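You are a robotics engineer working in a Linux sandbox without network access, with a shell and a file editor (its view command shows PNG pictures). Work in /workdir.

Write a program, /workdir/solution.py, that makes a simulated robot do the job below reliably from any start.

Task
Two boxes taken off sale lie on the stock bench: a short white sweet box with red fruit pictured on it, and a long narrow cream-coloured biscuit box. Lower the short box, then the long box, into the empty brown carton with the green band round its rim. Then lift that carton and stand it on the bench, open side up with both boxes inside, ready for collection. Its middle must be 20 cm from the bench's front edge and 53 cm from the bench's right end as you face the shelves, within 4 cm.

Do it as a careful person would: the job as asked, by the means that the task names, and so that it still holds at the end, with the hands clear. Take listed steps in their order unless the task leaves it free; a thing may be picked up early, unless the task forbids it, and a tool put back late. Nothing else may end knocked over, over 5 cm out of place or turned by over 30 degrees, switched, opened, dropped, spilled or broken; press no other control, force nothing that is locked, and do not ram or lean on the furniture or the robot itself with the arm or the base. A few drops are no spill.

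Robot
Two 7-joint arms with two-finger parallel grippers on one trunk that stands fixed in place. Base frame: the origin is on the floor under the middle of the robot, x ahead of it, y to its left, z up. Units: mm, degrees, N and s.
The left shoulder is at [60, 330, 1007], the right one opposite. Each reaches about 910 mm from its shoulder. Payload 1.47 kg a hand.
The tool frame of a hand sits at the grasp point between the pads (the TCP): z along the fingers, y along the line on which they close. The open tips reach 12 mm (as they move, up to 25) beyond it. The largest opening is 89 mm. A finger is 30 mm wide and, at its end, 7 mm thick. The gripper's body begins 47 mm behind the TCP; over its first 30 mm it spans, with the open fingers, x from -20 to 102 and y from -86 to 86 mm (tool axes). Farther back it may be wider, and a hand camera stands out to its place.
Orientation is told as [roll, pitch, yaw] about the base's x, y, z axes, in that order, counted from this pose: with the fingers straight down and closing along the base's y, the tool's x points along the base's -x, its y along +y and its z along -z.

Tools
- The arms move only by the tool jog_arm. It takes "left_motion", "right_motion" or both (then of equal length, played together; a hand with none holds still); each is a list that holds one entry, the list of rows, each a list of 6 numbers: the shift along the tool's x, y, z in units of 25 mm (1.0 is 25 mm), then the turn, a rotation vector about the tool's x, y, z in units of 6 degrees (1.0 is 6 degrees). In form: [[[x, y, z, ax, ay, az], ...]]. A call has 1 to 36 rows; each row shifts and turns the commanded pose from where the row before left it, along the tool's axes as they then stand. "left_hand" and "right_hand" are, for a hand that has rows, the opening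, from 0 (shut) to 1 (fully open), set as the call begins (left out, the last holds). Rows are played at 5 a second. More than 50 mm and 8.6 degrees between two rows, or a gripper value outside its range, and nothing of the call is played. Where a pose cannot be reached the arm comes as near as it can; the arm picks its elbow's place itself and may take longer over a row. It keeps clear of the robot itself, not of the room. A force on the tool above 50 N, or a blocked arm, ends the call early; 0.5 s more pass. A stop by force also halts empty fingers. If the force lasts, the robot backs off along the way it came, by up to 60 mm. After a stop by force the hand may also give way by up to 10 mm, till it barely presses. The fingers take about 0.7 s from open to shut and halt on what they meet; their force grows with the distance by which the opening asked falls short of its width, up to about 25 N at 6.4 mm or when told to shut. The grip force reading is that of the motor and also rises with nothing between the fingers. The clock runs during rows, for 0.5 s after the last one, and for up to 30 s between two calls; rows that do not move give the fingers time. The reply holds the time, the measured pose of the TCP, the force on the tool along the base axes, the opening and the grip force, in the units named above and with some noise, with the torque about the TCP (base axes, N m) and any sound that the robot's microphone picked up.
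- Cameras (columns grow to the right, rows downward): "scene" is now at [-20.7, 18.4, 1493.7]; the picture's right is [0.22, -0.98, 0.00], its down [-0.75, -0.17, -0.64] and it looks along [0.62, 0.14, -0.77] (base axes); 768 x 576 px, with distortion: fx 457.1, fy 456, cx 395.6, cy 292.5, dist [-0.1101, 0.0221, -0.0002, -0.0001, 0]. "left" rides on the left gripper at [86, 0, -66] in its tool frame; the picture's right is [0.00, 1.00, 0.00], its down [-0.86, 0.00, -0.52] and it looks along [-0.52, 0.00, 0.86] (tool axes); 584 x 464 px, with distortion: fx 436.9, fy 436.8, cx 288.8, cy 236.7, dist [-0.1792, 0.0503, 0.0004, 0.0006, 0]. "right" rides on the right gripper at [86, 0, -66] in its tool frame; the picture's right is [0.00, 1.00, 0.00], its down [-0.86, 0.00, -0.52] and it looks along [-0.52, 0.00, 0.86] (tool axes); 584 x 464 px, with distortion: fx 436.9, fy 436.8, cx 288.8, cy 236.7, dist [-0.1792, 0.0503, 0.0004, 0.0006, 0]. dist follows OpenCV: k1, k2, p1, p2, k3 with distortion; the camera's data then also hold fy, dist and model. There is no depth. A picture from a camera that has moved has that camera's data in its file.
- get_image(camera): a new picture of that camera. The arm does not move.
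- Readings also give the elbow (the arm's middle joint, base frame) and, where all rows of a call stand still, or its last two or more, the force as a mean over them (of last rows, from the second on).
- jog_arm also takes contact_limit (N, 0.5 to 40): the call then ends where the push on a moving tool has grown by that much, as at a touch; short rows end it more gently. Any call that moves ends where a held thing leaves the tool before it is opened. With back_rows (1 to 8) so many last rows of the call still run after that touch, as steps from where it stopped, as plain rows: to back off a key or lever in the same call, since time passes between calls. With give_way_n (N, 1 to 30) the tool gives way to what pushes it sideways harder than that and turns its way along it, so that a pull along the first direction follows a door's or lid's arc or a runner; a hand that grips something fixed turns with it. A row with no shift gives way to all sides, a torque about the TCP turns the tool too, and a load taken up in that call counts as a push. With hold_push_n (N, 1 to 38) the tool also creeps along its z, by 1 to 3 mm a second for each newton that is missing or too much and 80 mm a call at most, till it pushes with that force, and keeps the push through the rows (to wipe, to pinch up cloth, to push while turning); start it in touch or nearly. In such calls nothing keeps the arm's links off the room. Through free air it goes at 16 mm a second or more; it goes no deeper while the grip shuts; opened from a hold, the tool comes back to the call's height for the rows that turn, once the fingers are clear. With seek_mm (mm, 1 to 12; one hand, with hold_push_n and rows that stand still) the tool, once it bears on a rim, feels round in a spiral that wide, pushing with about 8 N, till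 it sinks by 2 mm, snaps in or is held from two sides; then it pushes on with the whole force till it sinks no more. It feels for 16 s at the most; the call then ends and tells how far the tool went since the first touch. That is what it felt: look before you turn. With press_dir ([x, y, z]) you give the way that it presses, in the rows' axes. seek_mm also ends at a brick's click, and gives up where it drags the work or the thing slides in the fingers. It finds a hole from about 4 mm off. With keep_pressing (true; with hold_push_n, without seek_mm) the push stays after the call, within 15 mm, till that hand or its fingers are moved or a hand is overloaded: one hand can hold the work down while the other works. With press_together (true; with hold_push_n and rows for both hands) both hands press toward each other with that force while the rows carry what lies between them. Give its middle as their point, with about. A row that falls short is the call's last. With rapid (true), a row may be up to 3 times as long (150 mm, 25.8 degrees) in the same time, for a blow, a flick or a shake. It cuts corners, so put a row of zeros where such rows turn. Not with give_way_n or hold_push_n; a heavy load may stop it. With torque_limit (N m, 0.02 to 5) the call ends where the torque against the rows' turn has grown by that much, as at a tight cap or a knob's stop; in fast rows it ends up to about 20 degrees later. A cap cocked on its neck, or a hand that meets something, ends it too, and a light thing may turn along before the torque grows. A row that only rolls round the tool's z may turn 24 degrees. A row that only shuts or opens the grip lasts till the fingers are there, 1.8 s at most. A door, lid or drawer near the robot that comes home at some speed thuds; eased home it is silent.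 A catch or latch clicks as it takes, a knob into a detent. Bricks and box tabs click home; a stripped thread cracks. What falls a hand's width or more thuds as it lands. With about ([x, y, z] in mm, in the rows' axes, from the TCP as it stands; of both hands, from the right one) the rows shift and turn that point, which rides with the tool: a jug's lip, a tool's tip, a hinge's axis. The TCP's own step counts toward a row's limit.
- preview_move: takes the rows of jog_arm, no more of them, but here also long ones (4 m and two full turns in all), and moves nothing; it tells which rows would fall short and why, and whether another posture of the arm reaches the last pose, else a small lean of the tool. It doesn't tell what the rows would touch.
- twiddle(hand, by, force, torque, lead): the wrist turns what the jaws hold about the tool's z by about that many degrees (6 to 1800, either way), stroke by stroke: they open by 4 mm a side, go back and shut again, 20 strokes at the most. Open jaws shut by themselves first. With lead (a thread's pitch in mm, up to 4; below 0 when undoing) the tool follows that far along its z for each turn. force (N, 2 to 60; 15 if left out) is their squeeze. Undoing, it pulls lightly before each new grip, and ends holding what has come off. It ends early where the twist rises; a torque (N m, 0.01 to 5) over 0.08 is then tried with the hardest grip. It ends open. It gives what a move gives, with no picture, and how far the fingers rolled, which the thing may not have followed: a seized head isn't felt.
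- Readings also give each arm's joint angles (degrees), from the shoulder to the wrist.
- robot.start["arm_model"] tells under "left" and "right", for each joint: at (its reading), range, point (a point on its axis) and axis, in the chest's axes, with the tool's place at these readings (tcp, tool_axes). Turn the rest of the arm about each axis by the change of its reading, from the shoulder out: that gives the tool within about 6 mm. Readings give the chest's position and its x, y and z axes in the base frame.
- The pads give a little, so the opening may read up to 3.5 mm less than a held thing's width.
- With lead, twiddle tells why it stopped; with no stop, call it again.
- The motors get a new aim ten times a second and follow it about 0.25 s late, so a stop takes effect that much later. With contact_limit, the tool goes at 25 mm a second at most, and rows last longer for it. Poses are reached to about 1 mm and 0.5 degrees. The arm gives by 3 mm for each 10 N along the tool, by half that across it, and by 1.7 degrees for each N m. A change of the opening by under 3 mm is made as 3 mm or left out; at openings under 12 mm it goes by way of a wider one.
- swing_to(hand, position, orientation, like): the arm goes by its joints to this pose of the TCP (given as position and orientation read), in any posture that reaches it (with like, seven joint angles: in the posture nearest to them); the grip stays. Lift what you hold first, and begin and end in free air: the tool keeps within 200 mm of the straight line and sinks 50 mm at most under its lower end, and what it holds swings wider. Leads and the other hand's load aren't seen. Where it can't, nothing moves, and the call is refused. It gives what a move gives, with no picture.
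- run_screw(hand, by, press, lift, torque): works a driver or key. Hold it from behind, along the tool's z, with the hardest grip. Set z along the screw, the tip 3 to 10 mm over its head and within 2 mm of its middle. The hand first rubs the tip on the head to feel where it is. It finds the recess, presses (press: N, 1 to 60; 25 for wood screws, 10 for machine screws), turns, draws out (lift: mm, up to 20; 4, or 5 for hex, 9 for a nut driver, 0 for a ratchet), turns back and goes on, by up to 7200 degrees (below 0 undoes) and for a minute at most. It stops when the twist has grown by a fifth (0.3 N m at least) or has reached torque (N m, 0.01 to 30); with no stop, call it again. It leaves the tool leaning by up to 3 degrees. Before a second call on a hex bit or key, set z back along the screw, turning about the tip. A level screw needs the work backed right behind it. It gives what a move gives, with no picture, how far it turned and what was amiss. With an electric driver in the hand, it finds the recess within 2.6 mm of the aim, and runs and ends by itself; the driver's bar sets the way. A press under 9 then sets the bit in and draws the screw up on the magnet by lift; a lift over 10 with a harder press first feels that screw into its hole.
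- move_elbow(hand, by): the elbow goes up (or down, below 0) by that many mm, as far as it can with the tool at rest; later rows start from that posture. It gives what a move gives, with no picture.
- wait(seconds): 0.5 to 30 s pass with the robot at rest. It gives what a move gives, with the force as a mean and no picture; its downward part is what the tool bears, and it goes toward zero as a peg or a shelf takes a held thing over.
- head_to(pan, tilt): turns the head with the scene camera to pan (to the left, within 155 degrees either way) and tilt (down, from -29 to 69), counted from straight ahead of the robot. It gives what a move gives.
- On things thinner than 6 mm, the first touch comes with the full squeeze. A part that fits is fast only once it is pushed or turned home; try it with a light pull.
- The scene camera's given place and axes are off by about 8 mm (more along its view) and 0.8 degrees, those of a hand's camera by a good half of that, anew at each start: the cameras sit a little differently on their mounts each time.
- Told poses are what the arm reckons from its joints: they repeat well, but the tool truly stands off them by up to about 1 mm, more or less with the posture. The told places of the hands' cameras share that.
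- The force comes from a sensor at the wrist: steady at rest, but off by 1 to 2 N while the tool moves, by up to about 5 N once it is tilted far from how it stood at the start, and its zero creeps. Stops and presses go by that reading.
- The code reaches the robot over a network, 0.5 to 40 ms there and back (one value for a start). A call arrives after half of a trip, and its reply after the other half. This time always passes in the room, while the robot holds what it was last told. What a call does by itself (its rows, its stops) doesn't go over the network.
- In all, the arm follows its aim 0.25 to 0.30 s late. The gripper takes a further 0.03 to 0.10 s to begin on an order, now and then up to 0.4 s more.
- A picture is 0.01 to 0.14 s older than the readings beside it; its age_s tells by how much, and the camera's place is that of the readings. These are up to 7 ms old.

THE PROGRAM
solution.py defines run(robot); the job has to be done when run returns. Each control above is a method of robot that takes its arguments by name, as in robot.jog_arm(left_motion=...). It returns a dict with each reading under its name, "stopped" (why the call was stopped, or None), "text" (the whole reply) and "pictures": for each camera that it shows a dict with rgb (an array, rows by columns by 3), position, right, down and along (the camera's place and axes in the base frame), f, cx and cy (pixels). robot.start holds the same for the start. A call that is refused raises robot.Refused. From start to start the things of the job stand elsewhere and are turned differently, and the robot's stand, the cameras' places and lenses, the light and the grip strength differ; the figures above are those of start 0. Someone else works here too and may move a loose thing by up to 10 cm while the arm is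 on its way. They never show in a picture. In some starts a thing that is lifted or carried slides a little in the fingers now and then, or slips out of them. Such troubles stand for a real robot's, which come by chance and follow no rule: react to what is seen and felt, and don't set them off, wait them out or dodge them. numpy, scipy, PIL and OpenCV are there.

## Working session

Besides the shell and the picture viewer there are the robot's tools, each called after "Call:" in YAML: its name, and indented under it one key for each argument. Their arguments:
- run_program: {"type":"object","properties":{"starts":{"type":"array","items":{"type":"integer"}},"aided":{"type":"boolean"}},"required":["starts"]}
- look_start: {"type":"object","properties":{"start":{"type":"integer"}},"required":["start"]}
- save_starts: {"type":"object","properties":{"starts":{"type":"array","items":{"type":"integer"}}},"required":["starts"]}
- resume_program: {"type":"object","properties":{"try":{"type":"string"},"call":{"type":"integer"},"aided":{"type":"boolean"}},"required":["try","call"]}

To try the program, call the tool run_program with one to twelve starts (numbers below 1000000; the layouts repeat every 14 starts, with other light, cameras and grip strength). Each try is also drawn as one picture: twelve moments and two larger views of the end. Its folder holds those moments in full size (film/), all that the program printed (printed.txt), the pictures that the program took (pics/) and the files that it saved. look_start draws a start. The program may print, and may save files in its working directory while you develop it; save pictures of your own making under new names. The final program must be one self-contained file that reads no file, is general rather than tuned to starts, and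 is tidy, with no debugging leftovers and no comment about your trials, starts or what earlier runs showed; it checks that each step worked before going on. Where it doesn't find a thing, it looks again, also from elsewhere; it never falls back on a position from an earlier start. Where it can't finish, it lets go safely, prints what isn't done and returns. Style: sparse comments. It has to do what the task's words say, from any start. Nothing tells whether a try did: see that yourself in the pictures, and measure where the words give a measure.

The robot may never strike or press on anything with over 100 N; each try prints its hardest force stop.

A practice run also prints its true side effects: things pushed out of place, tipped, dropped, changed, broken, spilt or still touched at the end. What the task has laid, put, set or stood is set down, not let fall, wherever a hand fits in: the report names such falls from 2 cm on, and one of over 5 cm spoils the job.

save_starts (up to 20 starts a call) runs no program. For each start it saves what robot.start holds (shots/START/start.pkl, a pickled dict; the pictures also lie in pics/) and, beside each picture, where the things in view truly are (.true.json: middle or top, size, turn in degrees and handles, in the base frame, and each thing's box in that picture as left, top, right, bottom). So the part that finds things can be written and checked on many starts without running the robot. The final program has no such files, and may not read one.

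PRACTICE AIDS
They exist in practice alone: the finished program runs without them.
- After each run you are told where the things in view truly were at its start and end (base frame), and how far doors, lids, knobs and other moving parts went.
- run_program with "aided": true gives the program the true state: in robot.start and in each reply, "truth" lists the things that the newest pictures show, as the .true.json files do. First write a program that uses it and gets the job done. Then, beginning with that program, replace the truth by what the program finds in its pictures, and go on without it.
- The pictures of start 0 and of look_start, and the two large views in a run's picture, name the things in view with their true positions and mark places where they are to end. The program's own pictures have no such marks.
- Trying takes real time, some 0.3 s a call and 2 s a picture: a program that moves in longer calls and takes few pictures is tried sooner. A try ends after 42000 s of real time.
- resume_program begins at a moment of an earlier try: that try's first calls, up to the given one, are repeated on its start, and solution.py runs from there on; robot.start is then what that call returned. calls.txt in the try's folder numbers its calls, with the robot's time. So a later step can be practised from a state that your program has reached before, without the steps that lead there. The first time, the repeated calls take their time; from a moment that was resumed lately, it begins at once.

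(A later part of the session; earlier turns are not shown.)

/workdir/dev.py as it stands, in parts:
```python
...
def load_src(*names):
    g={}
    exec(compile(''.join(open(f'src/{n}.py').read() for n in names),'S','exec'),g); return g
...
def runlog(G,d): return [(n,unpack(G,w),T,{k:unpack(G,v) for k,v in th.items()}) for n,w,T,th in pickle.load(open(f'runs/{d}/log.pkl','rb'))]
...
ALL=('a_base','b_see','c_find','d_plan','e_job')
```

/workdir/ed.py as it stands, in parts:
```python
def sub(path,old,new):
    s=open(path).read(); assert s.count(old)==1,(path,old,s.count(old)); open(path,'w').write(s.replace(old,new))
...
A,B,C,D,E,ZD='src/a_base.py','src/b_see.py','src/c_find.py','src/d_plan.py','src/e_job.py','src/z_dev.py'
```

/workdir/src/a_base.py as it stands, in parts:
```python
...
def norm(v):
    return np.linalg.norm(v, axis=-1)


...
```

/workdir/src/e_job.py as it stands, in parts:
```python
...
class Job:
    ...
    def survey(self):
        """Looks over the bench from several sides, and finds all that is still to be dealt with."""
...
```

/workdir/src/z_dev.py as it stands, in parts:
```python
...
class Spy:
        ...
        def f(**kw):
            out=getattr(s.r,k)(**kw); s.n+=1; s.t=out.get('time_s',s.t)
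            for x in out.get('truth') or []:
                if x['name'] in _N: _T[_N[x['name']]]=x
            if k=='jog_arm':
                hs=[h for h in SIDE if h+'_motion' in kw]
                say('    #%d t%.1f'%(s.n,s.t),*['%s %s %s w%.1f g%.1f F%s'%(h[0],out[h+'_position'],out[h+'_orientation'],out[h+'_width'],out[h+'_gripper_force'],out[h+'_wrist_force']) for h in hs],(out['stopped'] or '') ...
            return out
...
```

```bash
cd /workdir && cat src/e_job.py | head -260
```

```text
# ---------------------------------------------------------------- the job

def other(hand):
    return "left" if hand == "right" else "right"


def watch_pose(hand):
    """Out of the other arm's way, with the camera on the middle of the bench."""
    return np.array([460.0, 370.0 * SIDE[hand], 1260.0]), tool_axes(105.0 * SIDE[hand], -12.0)


def look_pose(hand, place, height=1400.0):
    """A pose with the hand's camera as nearly above a place on the bench as the arm allows."""
    out = np.r_[place[:2] - SHOULDER[hand][:2], 0]
    eye = SHOULDER[hand] * [1, 1, 0] + unit(out) * np.clip(norm(out) - 30, 470, 640) + Z * height
    ahead = (place[:2] - eye[:2]) @ unit(out)[:2]
    R = tool_axes(heading(out), 31.0 + np.degrees(np.arctan2(ahead, height - BENCH_Z)).clip(-10, 20))
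    return eye - R @ [86.0, 0.0, -66.0], R


class Job:
    def __init__(self, robot):
        self.robot, self.reading = robot, robot.start
        self.mounts = {camera: np.zeros(6) for camera in ("left", "right", "scene")}
        self.calibrated = self.lifted = False
        self.things = {}      # what stands on the bench
        self.packed = {}      # boxes in the carton, in the carton's frame
        self.holding = {}     # hand: its box, in the tool's frame
        self.on_rim = {}      # hand: the height at which it took the carton's rim
        self.taken_from = {}  # box: where it was last picked up
        self.first_hold = self.next_hand = None
        self.regrips = {SHORT: 0, LONG: 0}
        self.tried = []
        self.clutter = Clutter(np.zeros((0, 3)))

    # ---- readings and moves

    def pose(self, hand):
        turned = Rotation.from_euler("xyz", self.reading[hand + "_orientation"], degrees=True).as_matrix()
        return np.array(self.reading[hand + "_position"], float), turned @ FINGERS_DOWN

    def width(self, hand):
        return float(self.reading[hand + "_width"])

    def grip_force(self, hand):
        return float(self.reading[hand + "_gripper_force"])

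    def view(self, camera, picture=None):
        picture = picture or self.robot.get_image(camera=camera)["pictures"][camera]
        return View(camera, picture, self.mounts[camera], {hand: (*self.pose(hand), self.width(hand)) for hand in SIDE})

    def views(self, *cameras):
        self.reading = self.robot.wait(seconds=0.5)
        return [self.view(camera) for camera in cameras]

    def play(self, rows, **options):
        """Plays the hands' rows together; tells why the arms were stopped, if they were."""
        count = max(map(len, rows.values()))
        for first in range(0, count, 36):
            motion = {hand + "_motion": [(r + [[0.0] * 6] * (count - len(r)))[first:first + 36]] for hand, r in rows.items()}
            self.reading = self.robot.jog_arm(**motion, **options)
            stopped = self.reading["stopped"]
            if stopped and "left the tool" in stopped:
                self.holding.clear()
                raise Mishap("the load slipped out of the fingers")
            if stopped:
                return stopped
        return None

    def follow(self, paths, **options):
        return self.play({hand: rows_for(self.pose(hand), *path) for hand, path in paths.items()}, **options)

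    def travel(self, paths, **options):
        """Follows paths that are meant to be free."""
        if self.follow(paths, **options):
            raise Mishap("something was in the way")
        for hand, (p, R) in paths.items():
            now = self.pose(hand)
            if norm(now[0] - p[-1]) > 10 or norm(turn_of(now[1].T @ R[-1])) > 5:
                raise Mishap(f"the {hand} arm fell short")

    def move(self, targets, **options):
        count = max(len(line(hand, self.pose(hand), end)[0]) for hand, end in targets.items())
        paths = {hand: line(hand, self.pose(hand), end, count=count) for hand, end in targets.items()}
        self.travel({hand: (p, leaned(hand, p, R)) for hand, (p, R) in paths.items()}, **options)

    def set_fingers(self, openings):
        self.play({hand: [[0.0] * 6] * 4 for hand in openings},
                  **{hand + "_hand": float(np.clip(w / FULL_OPEN, 0, 1)) for hand, w in openings.items()})

    def load(self, hand):
        """The lowest points of the hand or of what it holds, in the tool's frame."""
        box = self.holding.get(hand)
        return np.stack(grid((-15, 15), (-52, 52), [25.0]), 1) if box is None else box.world(box_corners(box.size))

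    def rise(self, *hands):
        """Takes the hands straight up, till they and their loads are above the carton's rim."""
        paths = {hand: column(hand, *self.pose(hand), self.load(hand), np.linspace(0, 1, 13)[1:] ** 1.3) for hand in hands}
        paths = {hand: path for hand, path in paths.items() if path[0][-1, 2] > self.pose(hand)[0][2] + 5}
        if paths:
            self.travel(paths)

    def cross(self, hand, p, R):
        """Goes to the place above p, keeping the hand and its load just above the carton's rim."""
        self.rise(hand)
        here = self.pose(hand)
        ps, Rs = line(hand, here, (np.r_[p[:2], here[0][2]], R), step=22.0, lag=1.5)
        self.travel({hand: aloft(hand, ps, Rs, self.load(hand))})

    def park(self, *hands):
        self.move({hand: watch_pose(hand) for hand in hands}, **{hand + "_hand": 1.0 for hand in hands})

    def clear_hands(self):
        """Sets down whatever is held, and takes both hands up and away."""
        if self.on_rim:
            self.set_carton_down()
        for hand in list(self.holding):
            self.set_aside(hand)
        self.set_fingers({hand: max(self.width(hand), 66.0) for hand in SIDE})
        self.rise(*SIDE)
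        self.park(*SIDE)

    # ---- looking

    def near_hand(self, place):
        return "left" if place[1] > np.clip(self.things[CARTON].p[1], -120, 120) else "right"

    def inside(self):
        carton = self.things[CARTON]
        return [box.fixed_to(carton.p, carton.R) for box in self.packed.values()]

    def others(self, name):
        return [self.things[n] for n in (CARTON, SHORT, LONG) if n != name and n in self.things]

    def find(self, name, views, around=None, within=150.0):
        """Looks for a thing on the whole bench or round a place; tells how sure it is, and notes where it stands."""
        low, high = ((550, -300), (950, 250)) if name == BENCH else ((280, -800), (1020, 720))
        if around is not None:
            low, high = around[:2] - within, around[:2] + within
        last, size = self.things.get(name), SIZE[name]
        sizes = [size, (size[0], size[2], size[1])] if name in self.taken_from else [size]
        others = [thing for thing in self.others(name) if thing.name == CARTON]
        block, quality = search(name, sizes, views, low, high, others)
        needed = SURE
        if last is not None:
            same, agreement, _ = fit_edges(views, last, others)
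            if agreement > quality - 0.1 and norm(same.p - last.p) < 10:
                block, quality, needed = same, agreement, LIKELY
        self.note("find", name, block, quality, views)
        if quality < needed:
            return min(quality, LIKELY - 0.01)
        if last is not None and block.R[:, 0] @ last.R[:, 0] < 0:
            block = block.moved(np.array([0, 0, 0, 0, 0, 180.0]))
        self.things[name] = block
        return quality

    def refind(self, name, views):
        if self.find(name, views, self.things[name].p) < LIKELY:
            raise Mishap(f"the {name} is not where it was")

    def confirm(self, name, views, play):
        """Makes sure that a thing still stands where the plan has it."""
        last = self.things[name]
        quality = self.find(name, views, last.p)
        corners = box_corners(last.size)
        if quality < 0.35 or norm(self.things[name].world(corners) - last.world(corners)).max() > play:
            raise Mishap(f"the {name} has been moved")
        self.things[name] = last

    def survey(self):
        """Looks over the bench from several sides, and finds all that is still to be dealt with."""
        first = [self.view(camera, picture) for camera, picture in self.robot.start["pictures"].items()]
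        self.reading = self.robot.head_to(pan=-4, tilt=48)
        views = []
        for x, y, z, yaw, pitch in ((470, 230, 1250, -100, 8), (540, 320, 1280, 0, 33)):
            self.move({hand: (np.array([x, s * y, z], float), tool_axes(s * yaw, pitch)) for hand, s in SIDE.items()})
            views += self.views("left", "right")
        self.park(*SIDE)
        views += self.views("left", "right", "scene")
        if not self.calibrated:
            calibrate(first + views, self.mounts)
            self.calibrated = True
        for name in (CARTON, BENCH, SHORT, LONG):
            lost = name in self.taken_from and name not in self.things
            if name in self.packed or (lost and self.look_in(name)):
                continue
            if self.find(name, views) < LIKELY and not self.look_around(name, views):
                raise GiveUp(f"the {name} is nowhere to be seen")

    def look_around(self, name, views):
        """Looks for a thing from above each part of the bench in turn."""
        closer = []
        for hand in ("left", "right") if name == LONG else ("right", "left"):
            for x, y in ((560, 380), (850, 380), (800, 0)):
                place = np.array([x, y * SIDE[hand]], float)
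                self.move({hand: look_pose(hand, place)})
                self.reading = self.robot.head_to(pan=float(heading(place)), tilt=45)
                closer += self.views(hand, "scene")
                found = (self.find(name, views + closer) if name == BENCH else self.find(name, closer[-2:], place, 300.0)) >= LIKELY
                if found:
                    break
            self.park(hand)
            self.reading = self.robot.head_to(pan=-4, tilt=48)
            if found:
                return True
        return False

    def look_in(self, name, hand=None, expected=None):
        """Looks into the carton from above, and notes the box as packed if it lies there."""
        hand = hand or ("left" if self.things[CARTON].p[1] > 0 else "right")
        self.move({hand: look_pose(hand, self.things[CARTON].p)})
        views = self.views(hand, "scene", other(hand))
        self.park(hand)
        self.refind(CARTON, views)
        carton = self.things[CARTON]
        box = pale_block(name, views[0], carton, self.inside())
        if box is None and expected is not None and fit_edges(views[:1], expected, [carton] + self.inside())[1] > 0.65:
            box = expected
        self.note("inside", name, box, views)
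        if box is not None:
            self.packed[name] = box.seen_from(carton.p, carton.R)
        return box is not None

    def inspect(self, name, hand):
        """Looks at a box and its surroundings from above."""
        p, R = look_pose(hand, self.things[name].p)
        views = []
        for offset in ((0, 0, 0), (-70, 0, 0), (-25, 70 * SIDE[hand], 0)):
            self.move({hand: (p + offset, R)})
            views += self.views(hand)
        wide = self.views("scene", other(hand))
        self.refind(CARTON, views[-1:] + wide)
        self.refind(name, views + wide)
        points = np.vstack([self.clutter.points, clutter_points(views)])
        for thing in self.others(BENCH):
            points = points[thing.distance(points) > 16]
        self.clutter = Clutter(points[cKDTree(points).query_ball_point(points, 14, return_length=True) >= 8])
        self.note("clutter", self.clutter.points, views)

    # ---- boxes

    def company_risk(self, name, size, middles, yaws):
        """Risk at these spots from the box that lies in the carton already, or for the one still to come."""
        cost = sum(neighbour_risk(size, middles, yaws, box) for box in self.inside())
        if name == SHORT:
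            later = self.things[LONG]
            cost += later_risk(size, middles, yaws, self.things[CARTON], self.near_hand(later.p), later.size)
        return cost

    def plan_pick(self, name):
        """The best hand and grip, and the risk of lowering from which on a new grip is the better way."""
        box, carton = self.things[name], self.things[CARTON]
        middles, yaws = spots_in(carton, box.size, 12.0, self.inside())
        company = self.company_risk(name, box.size, middles, yaws)
        lowering = {hand: (placement_table(hand, box.size, middles, yaws, carton) + company).min(1) for hand in SIDE}
        regrip = min(table.min() for table in lowering.values()) + REGRIP_RISK
        plans = []
        for hand in SIDE:
            cost, grips = pick_options(hand, box, [self.clutter] + self.others(name), self.tried)
```

```bash
cd /workdir && cat src/e_job.py | tail -n +261; cat src/z_dev.py; cat mk.sh ed.py tr.sh dev.py t11.py t12.py; ls runs shots
```

```text
            total = cost + np.minimum(lowering[hand], regrip + 10.0) + 20.0 * (hand != self.near_hand(box.p))
            k = total.argmin()
            plans.append((total[k], hand, grips[k], lowering[hand][k]))
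            self.note("plan", hand, cost[k], lowering[hand][k], regrip, [a[k] for a in grid(PITCHES, SHIFTS)], grips[k][2])
        total, hand, grip, planned = min(plans, key=lambda plan: plan[0])
        if not np.isfinite(total):
            raise GiveUp(f"the {name} is out of reach")
        self.next_hand = hand if lowering[hand].min() < regrip - 10.0 else other(hand)
        return hand, grip, planned + REGRIP_RISK if planned < regrip + 10.0 else regrip

    def pick(self, name, hand, p, R, opening, held):
        ps, Rs = column(hand, p, R, held.world(box_corners(held.size)), np.linspace(1, 0, 16))
        self.tried.append((p, R))
        self.move({hand: (ps[0] + 30 * Z, Rs[0])}, **{hand + "_hand": float(opening / FULL_OPEN)})
        self.travel({hand: (ps[:12], Rs[:12])}, contact_limit=5.0)
        views = self.views(hand, "scene")
        self.confirm(name, views, 9.0)
        self.travel({hand: (ps[12:], Rs[12:])}, contact_limit=3.0)
        self.set_fingers({hand: held.size[1] - SQUEEZE})
        if self.grip_force(hand) < 3.0:
            self.set_fingers({hand: held.size[1] - SQUEEZE - 3.0})
        if self.grip_force(hand) < 1.2:
            raise Mishap(f"the fingers missed the {name}")
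        view = self.views(hand)[0]
        self.note("grasped", 0, 0, [view])
        if self.regrips[name] < 2 and not same_print(views[0], view, held.fixed_to(p, R)):
            self.regrips[name] += 1
            raise Mishap(f"the {name} is not gripped at its middle")
        self.holding[hand], self.first_hold = held, (view, held)
        self.taken_from[name] = self.things.pop(name).p
        self.rise(hand)

    def check_hold(self, hand):
        """Firms a grip that has grown slack, and sees how the box sits in the fingers now."""
        first, held = self.first_hold
        if self.grip_force(hand) < 3.0 and self.width(hand) > held.size[1] - SQUEEZE - 2.0:
            self.set_fingers({hand: held.size[1] - SQUEEZE - 4.0})
        if self.grip_force(hand) < 0.6:
            del self.holding[hand]
            raise Mishap(f"the {held.name} slipped out of the fingers")
        view = self.views(hand)[0]
        box, likeness = fit_held(first, view, held)
        self.note("held", held, box, box.fixed_to(*view.tool), likeness, [view])
        if likeness > 0.3:
            self.holding[hand] = box

    def put_down(self, hand, p, R):
        """Lowers the box toward the tool pose p, R till it bears on something; tells how far above its place it stays."""
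        held = self.holding[hand]
        level = held.fixed_to(p, R).p[2]
        ps, Rs = column(hand, p, R, self.load(hand), np.linspace(1, -0.04, 16))
        self.tried.append((p, R))
        if not self.follow({hand: (ps[:12], Rs[:12])}, contact_limit=4.0):
            self.follow({hand: (ps[12:], Rs[12:])}, contact_limit=2.5)
        gap = self.pose(hand)[0][2] - p[2]
        if 8 < gap < 80:
            self.check_hold(hand)
            box = self.holding[hand].fixed_to(*self.pose(hand))
            gap = box.p[2] - level
            if gap > 5 and box.world(box_corners(box.size))[:, 2].min() < level - box.size[2] / 2 + 8:
                here = self.pose(hand)
                self.follow({hand: line(hand, here, (here[0] - gap * Z, here[1]), step=8.0)}, contact_limit=3.0)
                gap -= here[0][2] - self.pose(hand)[0][2]
        self.note("down", gap, self.pose(hand)[0] - p)
        return gap

    def release(self, hand):
        """Lets go of the box and takes the hand up; tells where the box lies."""
        box = self.holding.pop(hand).fixed_to(*self.pose(hand))
        self.set_fingers({hand: box.size[1] + RELEASE_PLAY})
        self.rise(hand)
        return box

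    def set_aside(self, hand):
        """Lays the held box back on the bench."""
        name = self.holding[hand].name
        self.rise(hand)
        for _ in range(2):
            self.check_hold(hand)
            self.find(CARTON, self.views("scene", other(hand)), self.things[CARTON].p)
            p, R = spare_spot(hand, self.next_hand, self.holding[hand], self.taken_from[name],
                              [self.clutter] + self.others(name), self.things[BENCH], self.tried)
            self.cross(hand, p, R)
        if self.put_down(hand, p, R) > 30:
            raise Mishap(f"the {name} did not go down on the bench")
        box = self.release(hand)
        self.things[name] = Block(name, box.size, np.r_[box.p[:2], BENCH_Z + box.size[2] / 2], about(Z, box.yaw))

    def best_spot(self, hand):
        """The least risk of lowering the held box into the carton, and the tool pose that has it."""
        held, carton = self.holding[hand], self.things[CARTON]
        middles, yaws = spots_in(carton, held.size, 6.0, self.inside())
        p, R = tool_poses(middles, yaws, (held.p, held.R))
        here = self.pose(hand)
        cost = lowering_risk(hand, held.size, (held.p, held.R), middles, yaws, carton)
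        cost += self.company_risk(held.name, held.size, middles, yaws)
        detour = 0.04 * np.abs(split_axes(hand, p, R)[1] - split_axes(hand, *here)[1]) + 0.02 * norm((p - here[0])[:, :2])
        k = (cost + detour + repeat_risk(self.tried, p, R)).argmin()
        self.note("spot", cost[k], carton.local(middles[k]), wrap(yaws[k] - carton.yaw))
        return cost[k], p[k], R[k]

    def lower(self, name, hand, limit):
        """Carries the held box over the carton, looks again, and sets it down inside."""
        for attempt in range(6):
            self.check_hold(hand)
            if attempt:
                self.refind(CARTON, self.views(hand, "scene", other(hand)))
            cost, p, R = self.best_spot(hand)
            if cost > (limit if self.regrips[name] < 2 else 2000):
                self.regrips[name] += 1
                raise Mishap(f"the {name} needs a better grip")
            close = attempt > 0 and norm((p - self.pose(hand)[0])[:2]) < 30
            self.cross(hand, p, R)
            if close:
                if self.put_down(hand, p, R) < 18:
                    return self.release(hand)
                self.rise(hand)
        raise Mishap(f"the {name} did not go down into the carton")

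    def pack(self, name):
        near = self.near_hand(self.things[name].p)
        self.inspect(name, near)
        hand, grip, limit = self.plan_pick(name)
        if hand != near:
            self.park(near)
        self.pick(name, hand, *grip)
        box = self.lower(name, hand, limit)
        if not self.look_in(name, hand, box):
            raise Mishap(f"the {name} is not to be seen in the carton")

    # ---- carton

    def goal(self):
        bench = self.things[BENCH]
        return bench.world([GOAL_FROM_FRONT - bench.size[0] / 2, GOAL_FROM_RIGHT - bench.size[1] / 2, 0])

    def take_rim(self, grips):
        self.tried += grips.values()
        self.move({hand: (p + 90 * Z, R) for hand, (p, R) in grips.items()}, **{h + "_hand": RIM_OPENING / FULL_OPEN for h in SIDE})
        self.confirm(CARTON, self.views("left", "right", "scene"), 15.0)
        self.move(grips, contact_limit=4.0)
        self.confirm(CARTON, self.views("scene"), 20.0)
        self.set_fingers({hand: 0.0 for hand in SIDE})
        if min(map(self.width, SIDE)) < 4:
            raise Mishap("the fingers missed the carton's rim")
        self.on_rim = {hand: self.pose(hand)[0][2] for hand in SIDE}

    def set_carton_down(self):
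        """Lowers the carton till it bears on the bench, then each side that may still hang, and lets go."""
        for hands, limit in ((SIDE, 6.0), (["left"], 8.0), (["right"], 8.0)):
            poses = {hand: self.pose(hand) for hand in hands if self.width(hand) > 4}
            paths = {hand: line(hand, (p, R), (np.r_[p[:2], self.on_rim[hand] - 5], R), count=6)
                     for hand, (p, R) in poses.items() if p[2] > self.on_rim[hand] + 3}
            if paths:
                self.follow(paths, contact_limit=limit)
        self.note("down", [self.pose(hand)[0][2] - self.on_rim[hand] for hand in SIDE])
        self.on_rim = {}
        self.set_fingers({hand: RIM_OPENING for hand in SIDE})

    def carry(self):
        """Lifts the carton by two opposite walls and stands it at the goal, or as far that way as one grip reaches."""
        carton = self.things[CARTON]
        for share in (1.0, 0.6, 0.3):
            shift = share * (self.goal() - carton.p) * [1, 1, 0]
            cost, grips, spin = rim_grips(carton, carton.p + shift, self.clutter, self.tried)
            if grips:
                break
        else:
            raise GiveUp("the carton is out of reach")
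        self.note("rim", cost, spin, grips)
        self.take_rim(grips)
        start = {hand: self.pose(hand) for hand in SIDE}
        rising = LIFT * np.array([0.06, 0.2, 0.4, 0.62, 0.82, 0.95, 1])
        onward = (1 - np.cos(np.linspace(0, np.pi, int(norm(shift) / 14 + abs(spin) / 4) + 5)[1:])) / 2
        for shares, heights in ((0 * rising, rising), (onward, LIFT + 0 * onward)):
            spun, middles = about(Z, spin * shares), carton.p + np.outer(shares, shift) + np.outer(heights, Z)
            self.travel({hand: (middles + spun @ (p - carton.p), spun @ R) for hand, (p, R) in start.items()})
            if min(map(self.width, SIDE)) < 4:
                raise Mishap("the carton slipped out of the fingers")
        self.set_carton_down()
        self.things[CARTON] = Block(CARTON, carton.size, carton.p + shift, about(Z, spin) @ carton.R)
        self.lifted = True
        self.rise(*SIDE)
        self.park(*SIDE)

    def deliver(self):
        for _ in range(5):
            self.refind(CARTON, self.views("left", "right", "scene"))
            if self.lifted and norm((self.things[CARTON].p - self.goal())[:2]) < 18:
                return
            self.carry()
        raise GiveUp("the carton does not come to stand at its place")

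    # ---- the whole

    def work(self):
        for attempt in range(12):
            try:
                if attempt:
                    self.clear_hands()
                self.survey()
                for name in (SHORT, LONG):
                    if name not in self.packed:
                        self.pack(name)
                return self.deliver()
            except (Mishap, self.robot.Refused) as trouble:
                print("Looking again:", trouble)
                self.note("mishap", str(trouble))
        raise GiveUp("too much went wrong")

    def let_go(self):
        for _ in range(3):
            try:
                return self.clear_hands()
            except (Mishap, self.robot.Refused) as trouble:
                print("While letting go:", trouble)

    def note(self, *what):
        pass


def run(robot):
    job = Job(robot)
    try:
        job.work()
        print("Done: both boxes lie in the carton, and it stands ready for collection.")
    except GiveUp as reason:
        job.let_go()
        left = [f"the {name} is not in the carton" for name in (SHORT, LONG) if name not in job.packed]
        print(f"Not done ({reason}):", "; ".join(left + ["the carton does not stand at its place"]))

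import pickle, time
np.set_printoptions(precision=1, suppress=True, linewidth=200)
_N={'haw sweet box':SHORT,'cream biscuit box':LONG,'green-banded carton':CARTON}
_LOG=[];_T={};_F=[None]
def say(*a): print(*a,file=_F[0],flush=True)
class Spy:
    def __init__(s,r): s.r=r; s.start=r.start; s.Refused=r.Refused; s.n=0; s.t=0
    def __getattr__(s,k):
        def f(**kw):
            out=getattr(s.r,k)(**kw); s.n+=1; s.t=out.get('time_s',s.t)
            for x in out.get('truth') or []:
                if x['name'] in _N: _T[_N[x['name']]]=x
            if k=='jog_arm':
                hs=[h for h in SIDE if h+'_motion' in kw]
                say('    #%d t%.1f'%(s.n,s.t),*['%s %s %s w%.1f g%.1f F%s'%(h[0],out[h+'_position'],out[h+'_orientation'],out[h+'_width'],out[h+'_gripper_force'],out[h+'_wrist_force']) for h in hs],(out['stopped'] or '')[:72],*[l for l in out['text'].split('\n') if 'sound' in l or 'hear' in l or 'short' in l or 'thud' in l])
            return out
        return f
def _pack(x):
    if isinstance(x,View): return ('View',x.camera,dict(rgb=cv2.imencode('.png',x.rgb)[1],position=x.told_p,right=x.told_R[:,0],down=x.told_R[:,1],along=x.told_R[:,2],f=x.focal[0],fy=x.focal[1],cx=x.centre[0],cy=x.centre[1],dist=x.dist),x.mount.copy(),x.hands)
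    if isinstance(x,Block): return ('Block',x.name,x.size,x.p,x.R)
    if isinstance(x,(list,tuple)): return [_pack(y) for y in x]
    return x
def _err(b):
    t=_T.get(b.name)
    if t is None: return ''
    return 'err %s %.1f tilt %s'%(b.p-t['centre'],wrap(b.yaw-t.get('yaw',np.nan)-(0 if b.name==LONG else 90),180),t.get('tilt'))
def _note(self,*w):
    _LOG.append((self.robot.n,_pack(w),dict(_T),{k:_pack(v) for k,v in self.things.items()}))
    if w[0]=='find': say('find',w[1],'q%.2f'%w[3],*([] if w[2] is None else [w[2].p,'%.1f'%w[2].yaw,_err(w[2])]),'views',len(w[4]))
    elif w[0]=='held': say('held',w[1].p,'->',w[2].p,turn_of(w[2].R@w[1].R.T),'q%.2f'%w[4],_err(w[3]))
    elif w[0]=='inside': say('inside',w[1],*([None] if w[2] is None else [w[2].size,w[2].p,'%.1f'%w[2].yaw,_err(w[2])]))
    elif w[0]=='clutter': say('clutter',len(w[1]))
    elif w[0]=='rim': say('rim',w[1],w[2],w[3] and {h:(p,round(float(np.degrees(np.arccos(min(1,-R[2,2])))))) for h,(p,R) in w[3].items()})
    else: say(*[('%.1f'%x if isinstance(x,float) else x) for x in w if not(isinstance(x,list) and x and isinstance(x[0],View))])
Job.note=_note
_run=run
def run(robot):
    _F[0]=open('trace.txt','w'); t=time.process_time()
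    try: _run(Spy(robot))
    finally:
        say('cpu',time.process_time()-t); pickle.dump(_LOG,open('log.pkl','wb'))
cat src/a_base.py src/b_see.py src/c_find.py src/d_plan.py src/e_job.py src/z_dev.py > solution.py; python3 -c "import solution"
def sub(path,old,new):
    s=open(path).read(); assert s.count(old)==1,(path,old,s.count(old)); open(path,'w').write(s.replace(old,new))
def between(path,a,b,new):
    s=open(path).read(); i=s.index(a); j=s.index(b,i); open(path,'w').write(s[:i]+new+s[j:])
A,B,C,D,E,ZD='src/a_base.py','src/b_see.py','src/c_find.py','src/d_plan.py','src/e_job.py','src/z_dev.py'
for d in "$@"; do echo "== $d"; grep -E "^(held|down|spot|mishap|inside)|stopped|left the|thud|sound" runs/$d/trace.txt | sed -e 's/the force on the tool.*//; s/ nan tilt None//; s/np.float64//g' | cut -c1-150; done
import pickle, glob, time, numpy as np, cv2
import util
def load_src(*names):
    g={}
    exec(compile(''.join(open(f'src/{n}.py').read() for n in names),'S','exec'),g); return g
NAMES={'haw sweet box':'sweet box','cream biscuit box':'biscuit box','green-banded carton':'carton'}
def survey(G,path):
    L=pickle.load(open(path,'rb')); mounts={c:np.zeros(6) for c in('left','right','scene')}; V={};T={}
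    for t,c,p,s,tr in L:
        hands={h:(np.array(s[h+'_position']),G['Rotation'].from_euler('xyz',s[h+'_orientation'],degrees=True).as_matrix()@G['FINGERS_DOWN'],s[h+'_width']) for h in('left','right')}
        V[t,c]=G['View'](c,p,mounts[c],hands)
        for x in tr or []: T[NAMES.get(x['name'],x['name'])]=x
    return V,mounts,T
SURV=['runs/004_start10/log.pkl']+[f'runs/005_start{i}/log.pkl' for i in [0,1,2,3,4,5,6,7,8,9,11,12]]
def csurvey(G,path):
    V,m,T=survey(G,path)
    for c,x in pickle.load(open('mounts.pkl','rb'))[path].items(): m[c][:]=x
    return V,m,T
def unpack(G,x):
    if isinstance(x,tuple) and x and isinstance(x[0],str) and x[0]=='View':
        p=dict(x[2]); p['rgb']=cv2.imdecode(p['rgb'],1); return G['View'](x[1],p,x[3],x[4])
    if isinstance(x,tuple) and x and isinstance(x[0],str) and x[0]=='Block': return G['Block'](*x[1:])
    if isinstance(x,list): return [unpack(G,y) for y in x]
    return x
def runlog(G,d): return [(n,unpack(G,w),T,{k:unpack(G,v) for k,v in th.items()}) for n,w,T,th in pickle.load(open(f'runs/{d}/log.pkl','rb'))]
def draw(G,v,blocks=(),pts=None,mask=False,size=(584,464)):
    im=np.clip(255*(v.rgb[:,:,::-1]/255.)**.8,0,255).astype(np.uint8)
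    if mask:
        cs,_=cv2.findContours(v.free_of_robot(),cv2.RETR_LIST,cv2.CHAIN_APPROX_NONE); cv2.drawContours(im,cs,-1,(255,255,0),1)
    for b,col in zip(blocks,[(255,0,255),(0,255,0),(0,255,255),(0,0,255)]*3):
        if b is None: continue
        for e in G['edge_pieces'](b.size)[0]:
            P=b.world(e); p,R=v.pose()
            if ((P-p)@R[:,2]).min()>20: cv2.polylines(im,[np.round(v.project(P)*8).astype(np.int32)],False,col,1,cv2.LINE_AA,3)
    if pts is not None and len(pts):
        cols=cv2.applyColorMap(np.clip((pts[:,2]-780)*255/300,0,255).astype(np.uint8)[:,None],cv2.COLORMAP_JET)[:,0]
        for q,c in zip(v.project(pts),cols): cv2.circle(im,(int(q[0]),int(q[1])),1,[int(k) for k in c],-1)
    return cv2.resize(im,size,interpolation=cv2.INTER_AREA)
def sheet(ims,cols=3,path='view/a.png'):
    ims=list(ims)+[np.zeros_like(ims[0])]*(-len(ims)%cols)
    cv2.imwrite(path,np.vstack([np.hstack(ims[i:i+cols]) for i in range(0,len(ims),cols)]))
ALL=('a_base','b_see','c_find','d_plan','e_job')
from dev import *
import sys
np.set_printoptions(precision=1,suppress=True)
G=load_src(*ALL)
def cases(ds):
    for d in ds:
        for n,w,T,th in runlog(G,d):
            if w[0]=='grasped': ref=w[3][0]
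            if w[0]=='held': yield d,n,ref,w[5][0],w[1],T[w[1].name]['centre']
if __name__=='__main__':
    ims=[]
    for d,n,ref,v,held,tr in cases(['018_start10','018_start9','018_start14']):
        b0,b1=[held.fixed_to(*x.hands[x.camera][:2]) for x in(ref,v)]
        P=[G['top_print'](x,b)[0] for x,b in((ref,b0),(v,b1))]
        P=[cv2.resize(np.clip(128+p[-120:].transpose(1,0,2)[...,::-1]*600,0,255).astype(np.uint8),(300,116)) for p in P]
        a=np.hstack([draw(G,ref,[],size=(292,232)),draw(G,v,[],size=(292,232)),np.vstack(P)])
        cv2.putText(a,'%s %d'%(d[4:],n),(5,20),0,.6,(0,255,255),2); ims.append(a)
    sheet(ims,2)
from t11 import *
def old():
    ref=None
    for n,w,T,th in runlog(G,'017_start10'):
        if w[0]=='held' and n==184: ref,held=w[5][0],w[1]
        if w[0]=='held' and n>184: yield '017_start10',n,ref,w[5][0],held,T[held.name]['centre']
import itertools
ds=sys.argv[1:] or ['018_start10','018_start9','018_start12','018_start14']
for d,n,ref,v,held,tr in itertools.chain(cases(ds[1:2]),old()):
    h,q=G['fit_held'](ref,v,held)
    b=h.fixed_to(*v.tool); b0=held.fixed_to(*v.tool)
    print(d,n,held.name[:5],h.p-held.p,G['turn_of'](h.R@held.R.T)[1].round(1),'q%.2f'%q,'err',(b.p-tr)@b.R,'nom',(b0.p-tr)@b0.R)
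# grasp check: real, and with a simulated 30 mm move (the earlier view's camera displaced)
for d in ds:
    L=runlog(G,d)
    for k,(n,w,T,th) in enumerate(L):
        if w[0]=='grasped':
            before=L[k-1][1][4][0]; v=w[3][0]; box=L[k+1][1][1].fixed_to(*v.tool); out=[]
            for s in (0,30,-30,60,-60):
                p=before.told_p.copy(); before.free_of_robot(); before.told_p=p-s*box.R[:,0]
                sh,l=G['match_print'](v,box,G['top_print'](before,box,1.0),1.0,100)
                out.append('%d:%d (%.2f %.2f)'%(s,G['lengthwise_shift'](before,v,box),l.max(),l[abs(sh)<8].max())); before.told_p=p
            print(d,n,box.name[:5],*out)
runs:
002_start8
003_start0
004_start10
005_start0
005_start1
005_start11
005_start12
005_start2
005_start3
005_start4
005_start5
005_start6
005_start7
005_start8
005_start9
006_start0
007_start0
008_start0
009_start0
010_start1
010_start2
010_start3
010_start4
010_start5
010_start6
010_start7
011_start2
012_start2
013_start2
014_start2
015_start7
016_start7
017_start10
017_start11
017_start12
017_start13
017_start2
017_start4
017_start6
017_start8
017_start9
018_start10
018_start12
018_start14
018_start9
019_start15
019_start16
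019_start17
019_start18
019_start19
019_start20
019_start21
019_start22
019_start23
019_start24
019_start25
019_start27

shots:
0
1
10
11
12
13
14
15
16
17
18
19
2
3
4
5
6
7
8
9
```

```bash
cd /workdir && cp -r src bak/src_v3 && nproc && grep -h "^find" runs/019_*/trace.txt runs/018_*/trace.txt | awk '{print $2, $3, $4}' | sed 's/ box//' | awk '{print $1,$2}' | sort | awk '{a[$1]=a[$1]" "$2} END{for(k in a) print k, a[k]}' | cut -c1-900; grep "^find" runs/019_start19/trace.txt; ls -la runs/019_start19 runs/019_start17
```

```text
2
bench  q0.54 q0.54 q0.54 q0.55 q0.55 q0.55 q0.56 q0.56 q0.56 q0.56 q0.56 q0.56 q0.57 q0.57 q0.57 q0.57 q0.57 q0.57 q0.58 q0.59 q0.59 q0.60 q0.61 q0.62 q0.63 q0.63 q0.63 q0.64 q0.64 q0.64 q0.65 q0.65 q0.68 q0.68 q0.68 q0.69 q0.69 q0.69 q0.69 q0.69 q0.71
carton  q0.56 q0.56 q0.57 q0.57 q0.57 q0.58 q0.59 q0.60 q0.60 q0.60 q0.61 q0.61 q0.61 q0.62 q0.63 q0.64 q0.64 q0.64 q0.65 q0.65 q0.65 q0.65 q0.65 q0.65 q0.65 q0.65 q0.66 q0.66 q0.66 q0.66 q0.66 q0.66 q0.67 q0.67 q0.67 q0.67 q0.67 q0.67 q0.67 q0.67 q0.67 q0.67 q0.67 q0.67 q0.68 q0.68 q0.68 q0.68 q0.68 q0.68 q0.68 q0.69 q0.69 q0.69 q0.69 q0.69 q0.69 q0.69 q0.69 q0.69 q0.70 q0.70 q0.70 q0.70 q0.70 q0.70 q0.70 q0.70 q0.70 q0.70 q0.70 q0.71 q0.71 q0.71 q0.71 q0.71 q0.71 q0.71 q0.71 q0.71 q0.71 q0.71 q0.71 q0.71 q0.72 q0.72 q0.72 q0.72 q0.72 q0.72 q0.72 q0.72 q0.72 q0.72 q0.72 q0.72 q0.72 q0.72 q0.72 q0.72 q0.72 q0.73 q0.73 q0.73 q0.73 q0.73 q0.73 q0.74 q0.74 q0.74 q0.74 q0.74 q0.74 q0.74 q0.74 q0.74 q0.74 q0.74 q0.75 q0.75 q0.75 q0.75 q0.75 q0.75 q0.75 q0.75 q0.75 q0.75 q0.76 q0.76 q0.76 q0.76 q0.76 q0.76 q0.76 q0.76 q0.76 q0.76 q0.77 q0.77 q0.77 q0.77 q0.77 q0.77 q0.77 q0.77 q0.78 q0.78 q0.7
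biscuit  q0.60 q0.65 q0.65 q0.66 q0.67 q0.69 q0.71 q0.72 q0.73 q0.74 q0.74 q0.75 q0.75 q0.75 q0.75 q0.76 q0.76 q0.76 q0.77 q0.78 q0.78 q0.78 q0.79 q0.79 q0.79 q0.79 q0.80 q0.80 q0.80 q0.81 q0.81 q0.81 q0.81 q0.81 q0.81 q0.82 q0.82 q0.82 q0.82 q0.83 q0.83 q0.83 q0.83 q0.83 q0.84 q0.84 q0.84 q0.85 q0.85 q0.85 q0.85 q0.86 q0.86 q0.86 q0.87 q0.87 q0.88 q0.89 q0.89 q0.89 q0.90
sweet  q0.60 q0.61 q0.64 q0.66 q0.66 q0.67 q0.67 q0.68 q0.69 q0.71 q0.71 q0.72 q0.73 q0.75 q0.76 q0.76 q0.76 q0.77 q0.77 q0.77 q0.78 q0.78 q0.79 q0.79 q0.79 q0.79 q0.79 q0.79 q0.80 q0.80 q0.81 q0.81 q0.82 q0.82 q0.83 q0.83 q0.84 q0.84 q0.84 q0.84 q0.84 q0.84 q0.85 q0.86 q0.86 q0.86 q0.87 q0.87 q0.87 q0.87 q0.87 q0.87 q0.87 q0.89 q0.89 q0.90 q0.90
find carton q0.80 [560.4 -28.2 900. ] 153.9 err [-1.6  0.8  0. ] -0.1 tilt 0 views 7
find bench q0.56 [768.7 -76.4 780. ] 0.1  views 7
find bench q0.56 [768.7 -77.3 780. ] 0.1  views 9
find bench q0.55 [768.5 -77.7 780. ] 0.1  views 11
find bench q0.57 [767.8 -77.  780. ] 0.0  views 13
find bench q0.57 [767.4 -77.6 780. ] -0.0  views 15
find bench q0.57 [767.1 -77.8 780. ] -0.0  views 17
find bench q0.58 [766.8 -77.5 780. ] -0.1  views 19
runs/019_start17:
total 1512
drwxr-xr-x  2 agent agent    4096 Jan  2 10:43 .
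drwxr-xr-x 59 agent agent    4096 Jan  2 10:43 ..
-rw-r--r--  1 agent agent    3650 Jan  1  1970 calls.txt
-rw-r--r--  1 agent agent 1449434 Jan  1  1970 film.png
-rw-r--r--  1 agent agent     158 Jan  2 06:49 printed.txt
-rw-r--r--  1 agent agent   67834 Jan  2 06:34 solution.py
-rw-r--r--  1 agent agent   11940 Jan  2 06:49 trace.txt

runs/019_start19:
total 1552
drwxr-xr-x  2 agent agent    4096 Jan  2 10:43 .
drwxr-xr-x 59 agent agent    4096 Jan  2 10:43 ..
-rw-r--r--  1 agent agent     896 Jan  1  1970 calls.txt
-rw-r--r--  1 agent agent 1498822 Jan  1  1970 film.png
-rw-r--r--  1 agent agent     157 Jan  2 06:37 printed.txt
-rw-r--r--  1 agent agent   67834 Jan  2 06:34 solution.py
-rw-r--r--  1 agent agent    1981 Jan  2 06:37 trace.txt
```

```bash
cd /workdir && cat > t15.py <<'E'
from dev import *
import sys, multiprocessing as mp
np.set_printoptions(precision=1,suppress=True)
G=load_src(*ALL)
def one(d):
    out=[]
    L=runlog(G,d); seen=set()
    for n,w,T,th in L:
        if w[0]=='find' and w[1] not in seen:
            name=w[1]; seen.add(name); views=w[4]
            low, high = ((550, -300), (950, 250)) if name == 'bench' else ((280, -800), (1020, 720))
            others=[th['carton']] if name!='carton' and 'carton' in th else []
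            yaws, cell = (np.arange(-9, 9.1, 0.75), 5.0) if name == 'bench' else (np.arange(0, 180, 3.0), 3.0)
            size=G['SIZE'][name]; r=[]
            for peak in G['rectangle_peaks'](views,name,size,780+size[2],low,high,others,yaws,8,cell):
                b,q,c=G['fit_edges'](views,peak,others)
                ok=G['looks_like'](name,views,b,others)
                r.append((q,np.linalg.norm(b.p-w[2].p),ok))
            good=[x for x in r if x[1]<12]; bad=sorted([x for x in r if x[1]>=12],reverse=True)
            out.append('%s %-8s true %.2f | wrong '%(d,name[:7],max(good)[0] if good else -1)+' '.join('%.2f(%d%s)'%(q,e,'+' if ok else '') for q,e,ok in bad[:4]))
    return out
if __name__=='__main__':
    ds=sorted(x.split('/')[1] for p in sys.argv[1:] for x in glob.glob('runs/'+p))
    with mp.Pool(4) as P: R=sum(P.map(one,ds),[])
    for l in sorted(R,key=lambda l:l.split()[1]): print(l)
E
time python3 t15.py '018_*' '019_*'
```

```text
multiprocessing.pool.RemoteTraceback: 
"""
Traceback (most recent call last):
  File "/workdir/t15.py", line 7, in one
    L=runlog(G,d); seen=set()
  File "/workdir/dev.py", line 25, in runlog
    def runlog(G,d): return [(n,unpack(G,w),T,{k:unpack(G,v) for k,v in th.items()}) for n,w,T,th in pickle.load(open(f'runs/{d}/log.pkl','rb'))]
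                                                                                                                 ~~~~^^^^^^^^^^^^^^^^^^^^^^^^^^
FileNotFoundError: [Errno 2] No such file or directory: 'runs/018_start10/log.pkl'
"""

The above exception was the direct cause of the following exception:

Traceback (most recent call last):
  File "/workdir/t15.py", line 24, in <module>
    with mp.Pool(4) as P: R=sum(P.map(one,ds),[])
                                ~~~~~^^^^^^^^
FileNotFoundError: [Errno 2] No such file or directory: 'runs/018_start10/log.pkl'

real	0m21.797s
user	0m35.496s
sys	0m5.235s
```

```bash
cd /workdir && ls -la runs/*/log.pkl | awk '{print $5,$9}'; du -sh . ; df -h . | tail -1; ls shots/0 shots/0/pics 2>/dev/null; ls view pics
```

```text
13374073 runs/003_start0/log.pkl
9179774 runs/004_start10/log.pkl
9179774 runs/005_start0/log.pkl
9178136 runs/005_start1/log.pkl
9175966 runs/005_start11/log.pkl
9179774 runs/005_start12/log.pkl
9175966 runs/005_start2/log.pkl
9177539 runs/005_start3/log.pkl
9180215 runs/005_start4/log.pkl
9177701 runs/005_start5/log.pkl
9178136 runs/005_start6/log.pkl
9179774 runs/005_start7/log.pkl
9181058 runs/005_start8/log.pkl
9178298 runs/005_start9/log.pkl
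16291654 runs/006_start0/log.pkl
18513854 runs/008_start0/log.pkl
40330807 runs/009_start0/log.pkl
31239737 runs/010_start2/log.pkl
29888267 runs/010_start4/log.pkl
16742777 runs/010_start6/log.pkl
37394971 runs/010_start7/log.pkl
5 runs/011_start2/log.pkl
5 runs/012_start2/log.pkl
5 runs/013_start2/log.pkl
5 runs/014_start2/log.pkl
5 runs/015_start7/log.pkl
5 runs/016_start7/log.pkl
36796217 runs/017_start13/log.pkl
37290717 runs/017_start2/log.pkl
40807107 runs/017_start4/log.pkl
37401032 runs/017_start6/log.pkl
39133784 runs/017_start9/log.pkl
35942595 runs/018_start12/log.pkl
40255191 runs/018_start9/log.pkl
36942353 runs/019_start16/log.pkl
35762148 runs/019_start20/log.pkl
39715932 runs/019_start21/log.pkl
39793203 runs/019_start25/log.pkl
879M	.
/dev/vda        252G  2.3G   79G   3% /
shots/0:
pics
start.pkl

shots/0/pics:
000_left.json
000_left.png
000_left.true.json
000_right.json
000_right.png
000_right.true.json
000_scene.json
000_scene.png
000_scene.true.json
pics:

view:
a.png
m0.png
m1.png
m2.png
m3.png
```

```bash
cd /workdir && sed -i "s#glob.glob('runs/'+p))#glob.glob('runs/'+p+'/log.pkl'))#; s/mp.Pool(4)/mp.Pool(2)/" t15.py && python3 - <<'E'
from ed import *
sub(ZD,"""    if isinstance(x,View): return ('View',x.camera,dict(rgb=cv2.imencode('.png',x.rgb)[1],""","""    if isinstance(x,View):
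        if not hasattr(x,'png'): x.png=cv2.imencode('.png',x.rgb)[1]
        return ('View',x.camera,dict(rgb=x.png,""")
E
export OMP_NUM_THREADS=1 OPENBLAS_NUM_THREADS=1; time python3 t15.py '017_*' '018_*' '019_*'
```

```text
017_start13 bench    true 0.71 | wrong 0.49(203+) 0.48(104+) 0.47(76+) 0.46(27+)
017_start2 bench    true 0.70 | wrong 0.50(196+) 0.48(252+) 0.45(84+) 0.43(34+)
017_start4 bench    true 0.67 | wrong 0.53(152+) 0.47(116+) 0.46(37+) 0.41(77+)
017_start6 bench    true 0.72 | wrong 0.51(202+) 0.49(169+) 0.47(46+) 0.44(74+)
017_start9 bench    true 0.67 | wrong 0.49(204+) 0.46(86+) 0.41(53+) 0.39(288+)
018_start12 bench    true 0.68 | wrong 0.49(203+) 0.46(110+) 0.46(79+) 0.45(30+)
018_start9 bench    true 0.69 | wrong 0.51(203+) 0.47(91+) 0.38(288+) 0.36(63+)
019_start16 bench    true 0.69 | wrong 0.55(252+) 0.47(31+) 0.46(198+) 0.45(106+)
019_start20 bench    true 0.68 | wrong 0.50(203+) 0.47(49+) 0.36(24+) 0.36(172+)
019_start21 bench    true 0.71 | wrong 0.56(203+) 0.50(123+) 0.48(30+) 0.47(80+)
019_start25 bench    true 0.69 | wrong 0.57(276+) 0.46(48+) 0.43(199+) 0.38(76+)
017_start13 biscuit  true 0.79 | wrong 0.53(1018) 0.42(908) 0.38(511) 0.37(429+)
017_start2 biscuit  true 0.78 | wrong 0.52(18+) 0.48(652) 0.43(589) 0.41(44+)
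017_start4 biscuit  true 0.84 | wrong 0.54(65+) 0.53(49+) 0.53(18+) 0.52(729)
017_start6 biscuit  true 0.84 | wrong 0.53(18+) 0.52(684) 0.52(48+) 0.42(232+)
017_start9 biscuit  true 0.87 | wrong 0.44(664) 0.42(449+) 0.38(226+) 0.36(252+)
018_start12 biscuit  true 0.89 | wrong 0.64(18+) 0.55(628) 0.53(49+) 0.37(17+)
018_start9 biscuit  true 0.87 | wrong 0.58(18+) 0.41(664) 0.39(248+) 0.38(229+)
019_start16 biscuit  true 0.82 | wrong 0.59(869) 0.57(13+) 0.47(16+) 0.44(652)
019_start20 biscuit  true 0.78 | wrong 0.54(682) 0.52(18+) 0.50(48+) 0.42(324+)
019_start21 biscuit  true 0.86 | wrong 0.60(49+) 0.56(18+) 0.52(150+) 0.46(689)
019_start25 biscuit  true 0.83 | wrong 0.62(773) 0.58(18+) 0.55(18+) 0.50(256+)
017_start13 carton   true 0.71 | wrong 0.47(31+) 0.43(30+) 0.37(17+) 0.35(30)
017_start2 carton   true 0.72 | wrong 0.54(44+) 0.52(13+) 0.51(27+) 0.49(27+)
017_start4 carton   true 0.79 | wrong 0.55(32+) 0.49(14+) 0.46(19+) 0.45(16+)
017_start6 carton   true 0.77 | wrong 0.49(27+) 0.43(22) 0.43(19+) 0.42(28+)
017_start9 carton   true 0.69 | wrong 0.44(31) 0.41(32+) 0.37(13+) 0.37(19+)
018_start12 carton   true 0.78 | wrong 0.52(28+) 0.43(17+) 0.41(17) 0.40(32)
018_start9 carton   true 0.66 | wrong 0.45(32) 0.42(32+) 0.37(32+) 0.37(21+)
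019_start16 carton   true 0.76 | wrong 0.48(28+) 0.46(37+) 0.43(16+) 0.42(18+)
019_start20 carton   true 0.74 | wrong 0.46(27+) 0.44(29+) 0.43(29+) 0.39(16+)
019_start21 carton   true 0.78 | wrong 0.50(17+) 0.49(28+) 0.46(33) 0.40(28+)
019_start25 carton   true 0.72 | wrong 0.46(19+) 0.45(40+) 0.43(28+) 0.39(29)
017_start13 sweet b  true 0.82 | wrong 0.52(895) 0.51(845) 0.48(21+) 0.47(859)
017_start2 sweet b  true 0.84 | wrong 0.50(619) 0.46(625) 0.45(578) 0.45(618)
017_start4 sweet b  true 0.80 | wrong 0.54(17+) 0.52(710) 0.45(725) 0.43(664)
017_start6 sweet b  true 0.82 | wrong 0.53(17+) 0.51(677) 0.49(691) 0.46(642)
017_start9 sweet b  true 0.78 | wrong 0.50(616) 0.50(20+) 0.45(633) 0.43(641)
018_start12 sweet b  true 0.84 | wrong 0.56(18+) 0.50(629) 0.47(648) 0.45(581)
018_start9 sweet b  true 0.73 | wrong 0.48(616) 0.45(17+) 0.44(632) 0.42(641)
019_start16 sweet b  true 0.80 | wrong 0.49(618) 0.42(624) 0.41(617) 0.40(618)
019_start20 sweet b  true 0.83 | wrong 0.56(18+) 0.52(676) 0.46(15+) 0.45(689)
019_start21 sweet b  true 0.82 | wrong 0.57(638) 0.51(647) 0.51(596+) 0.49(672)
019_start25 sweet b  true 0.76 | wrong 0.48(687) 0.47(697) 0.41(17+) 0.41(678)
real	0m36.725s
user	1m0.875s
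sys	0m5.298s
```

```bash
cd /workdir && cat > src/y_survey.py <<'E'

def _work(self):
    self.look_around=lambda *a: True
    self.survey()
Job.work=_work
E
cat src/a_base.py src/b_see.py src/c_find.py src/d_plan.py src/e_job.py src/y_survey.py src/z_dev.py > solution.py; python3 -c "import solution"
```

```text
(no output)
```

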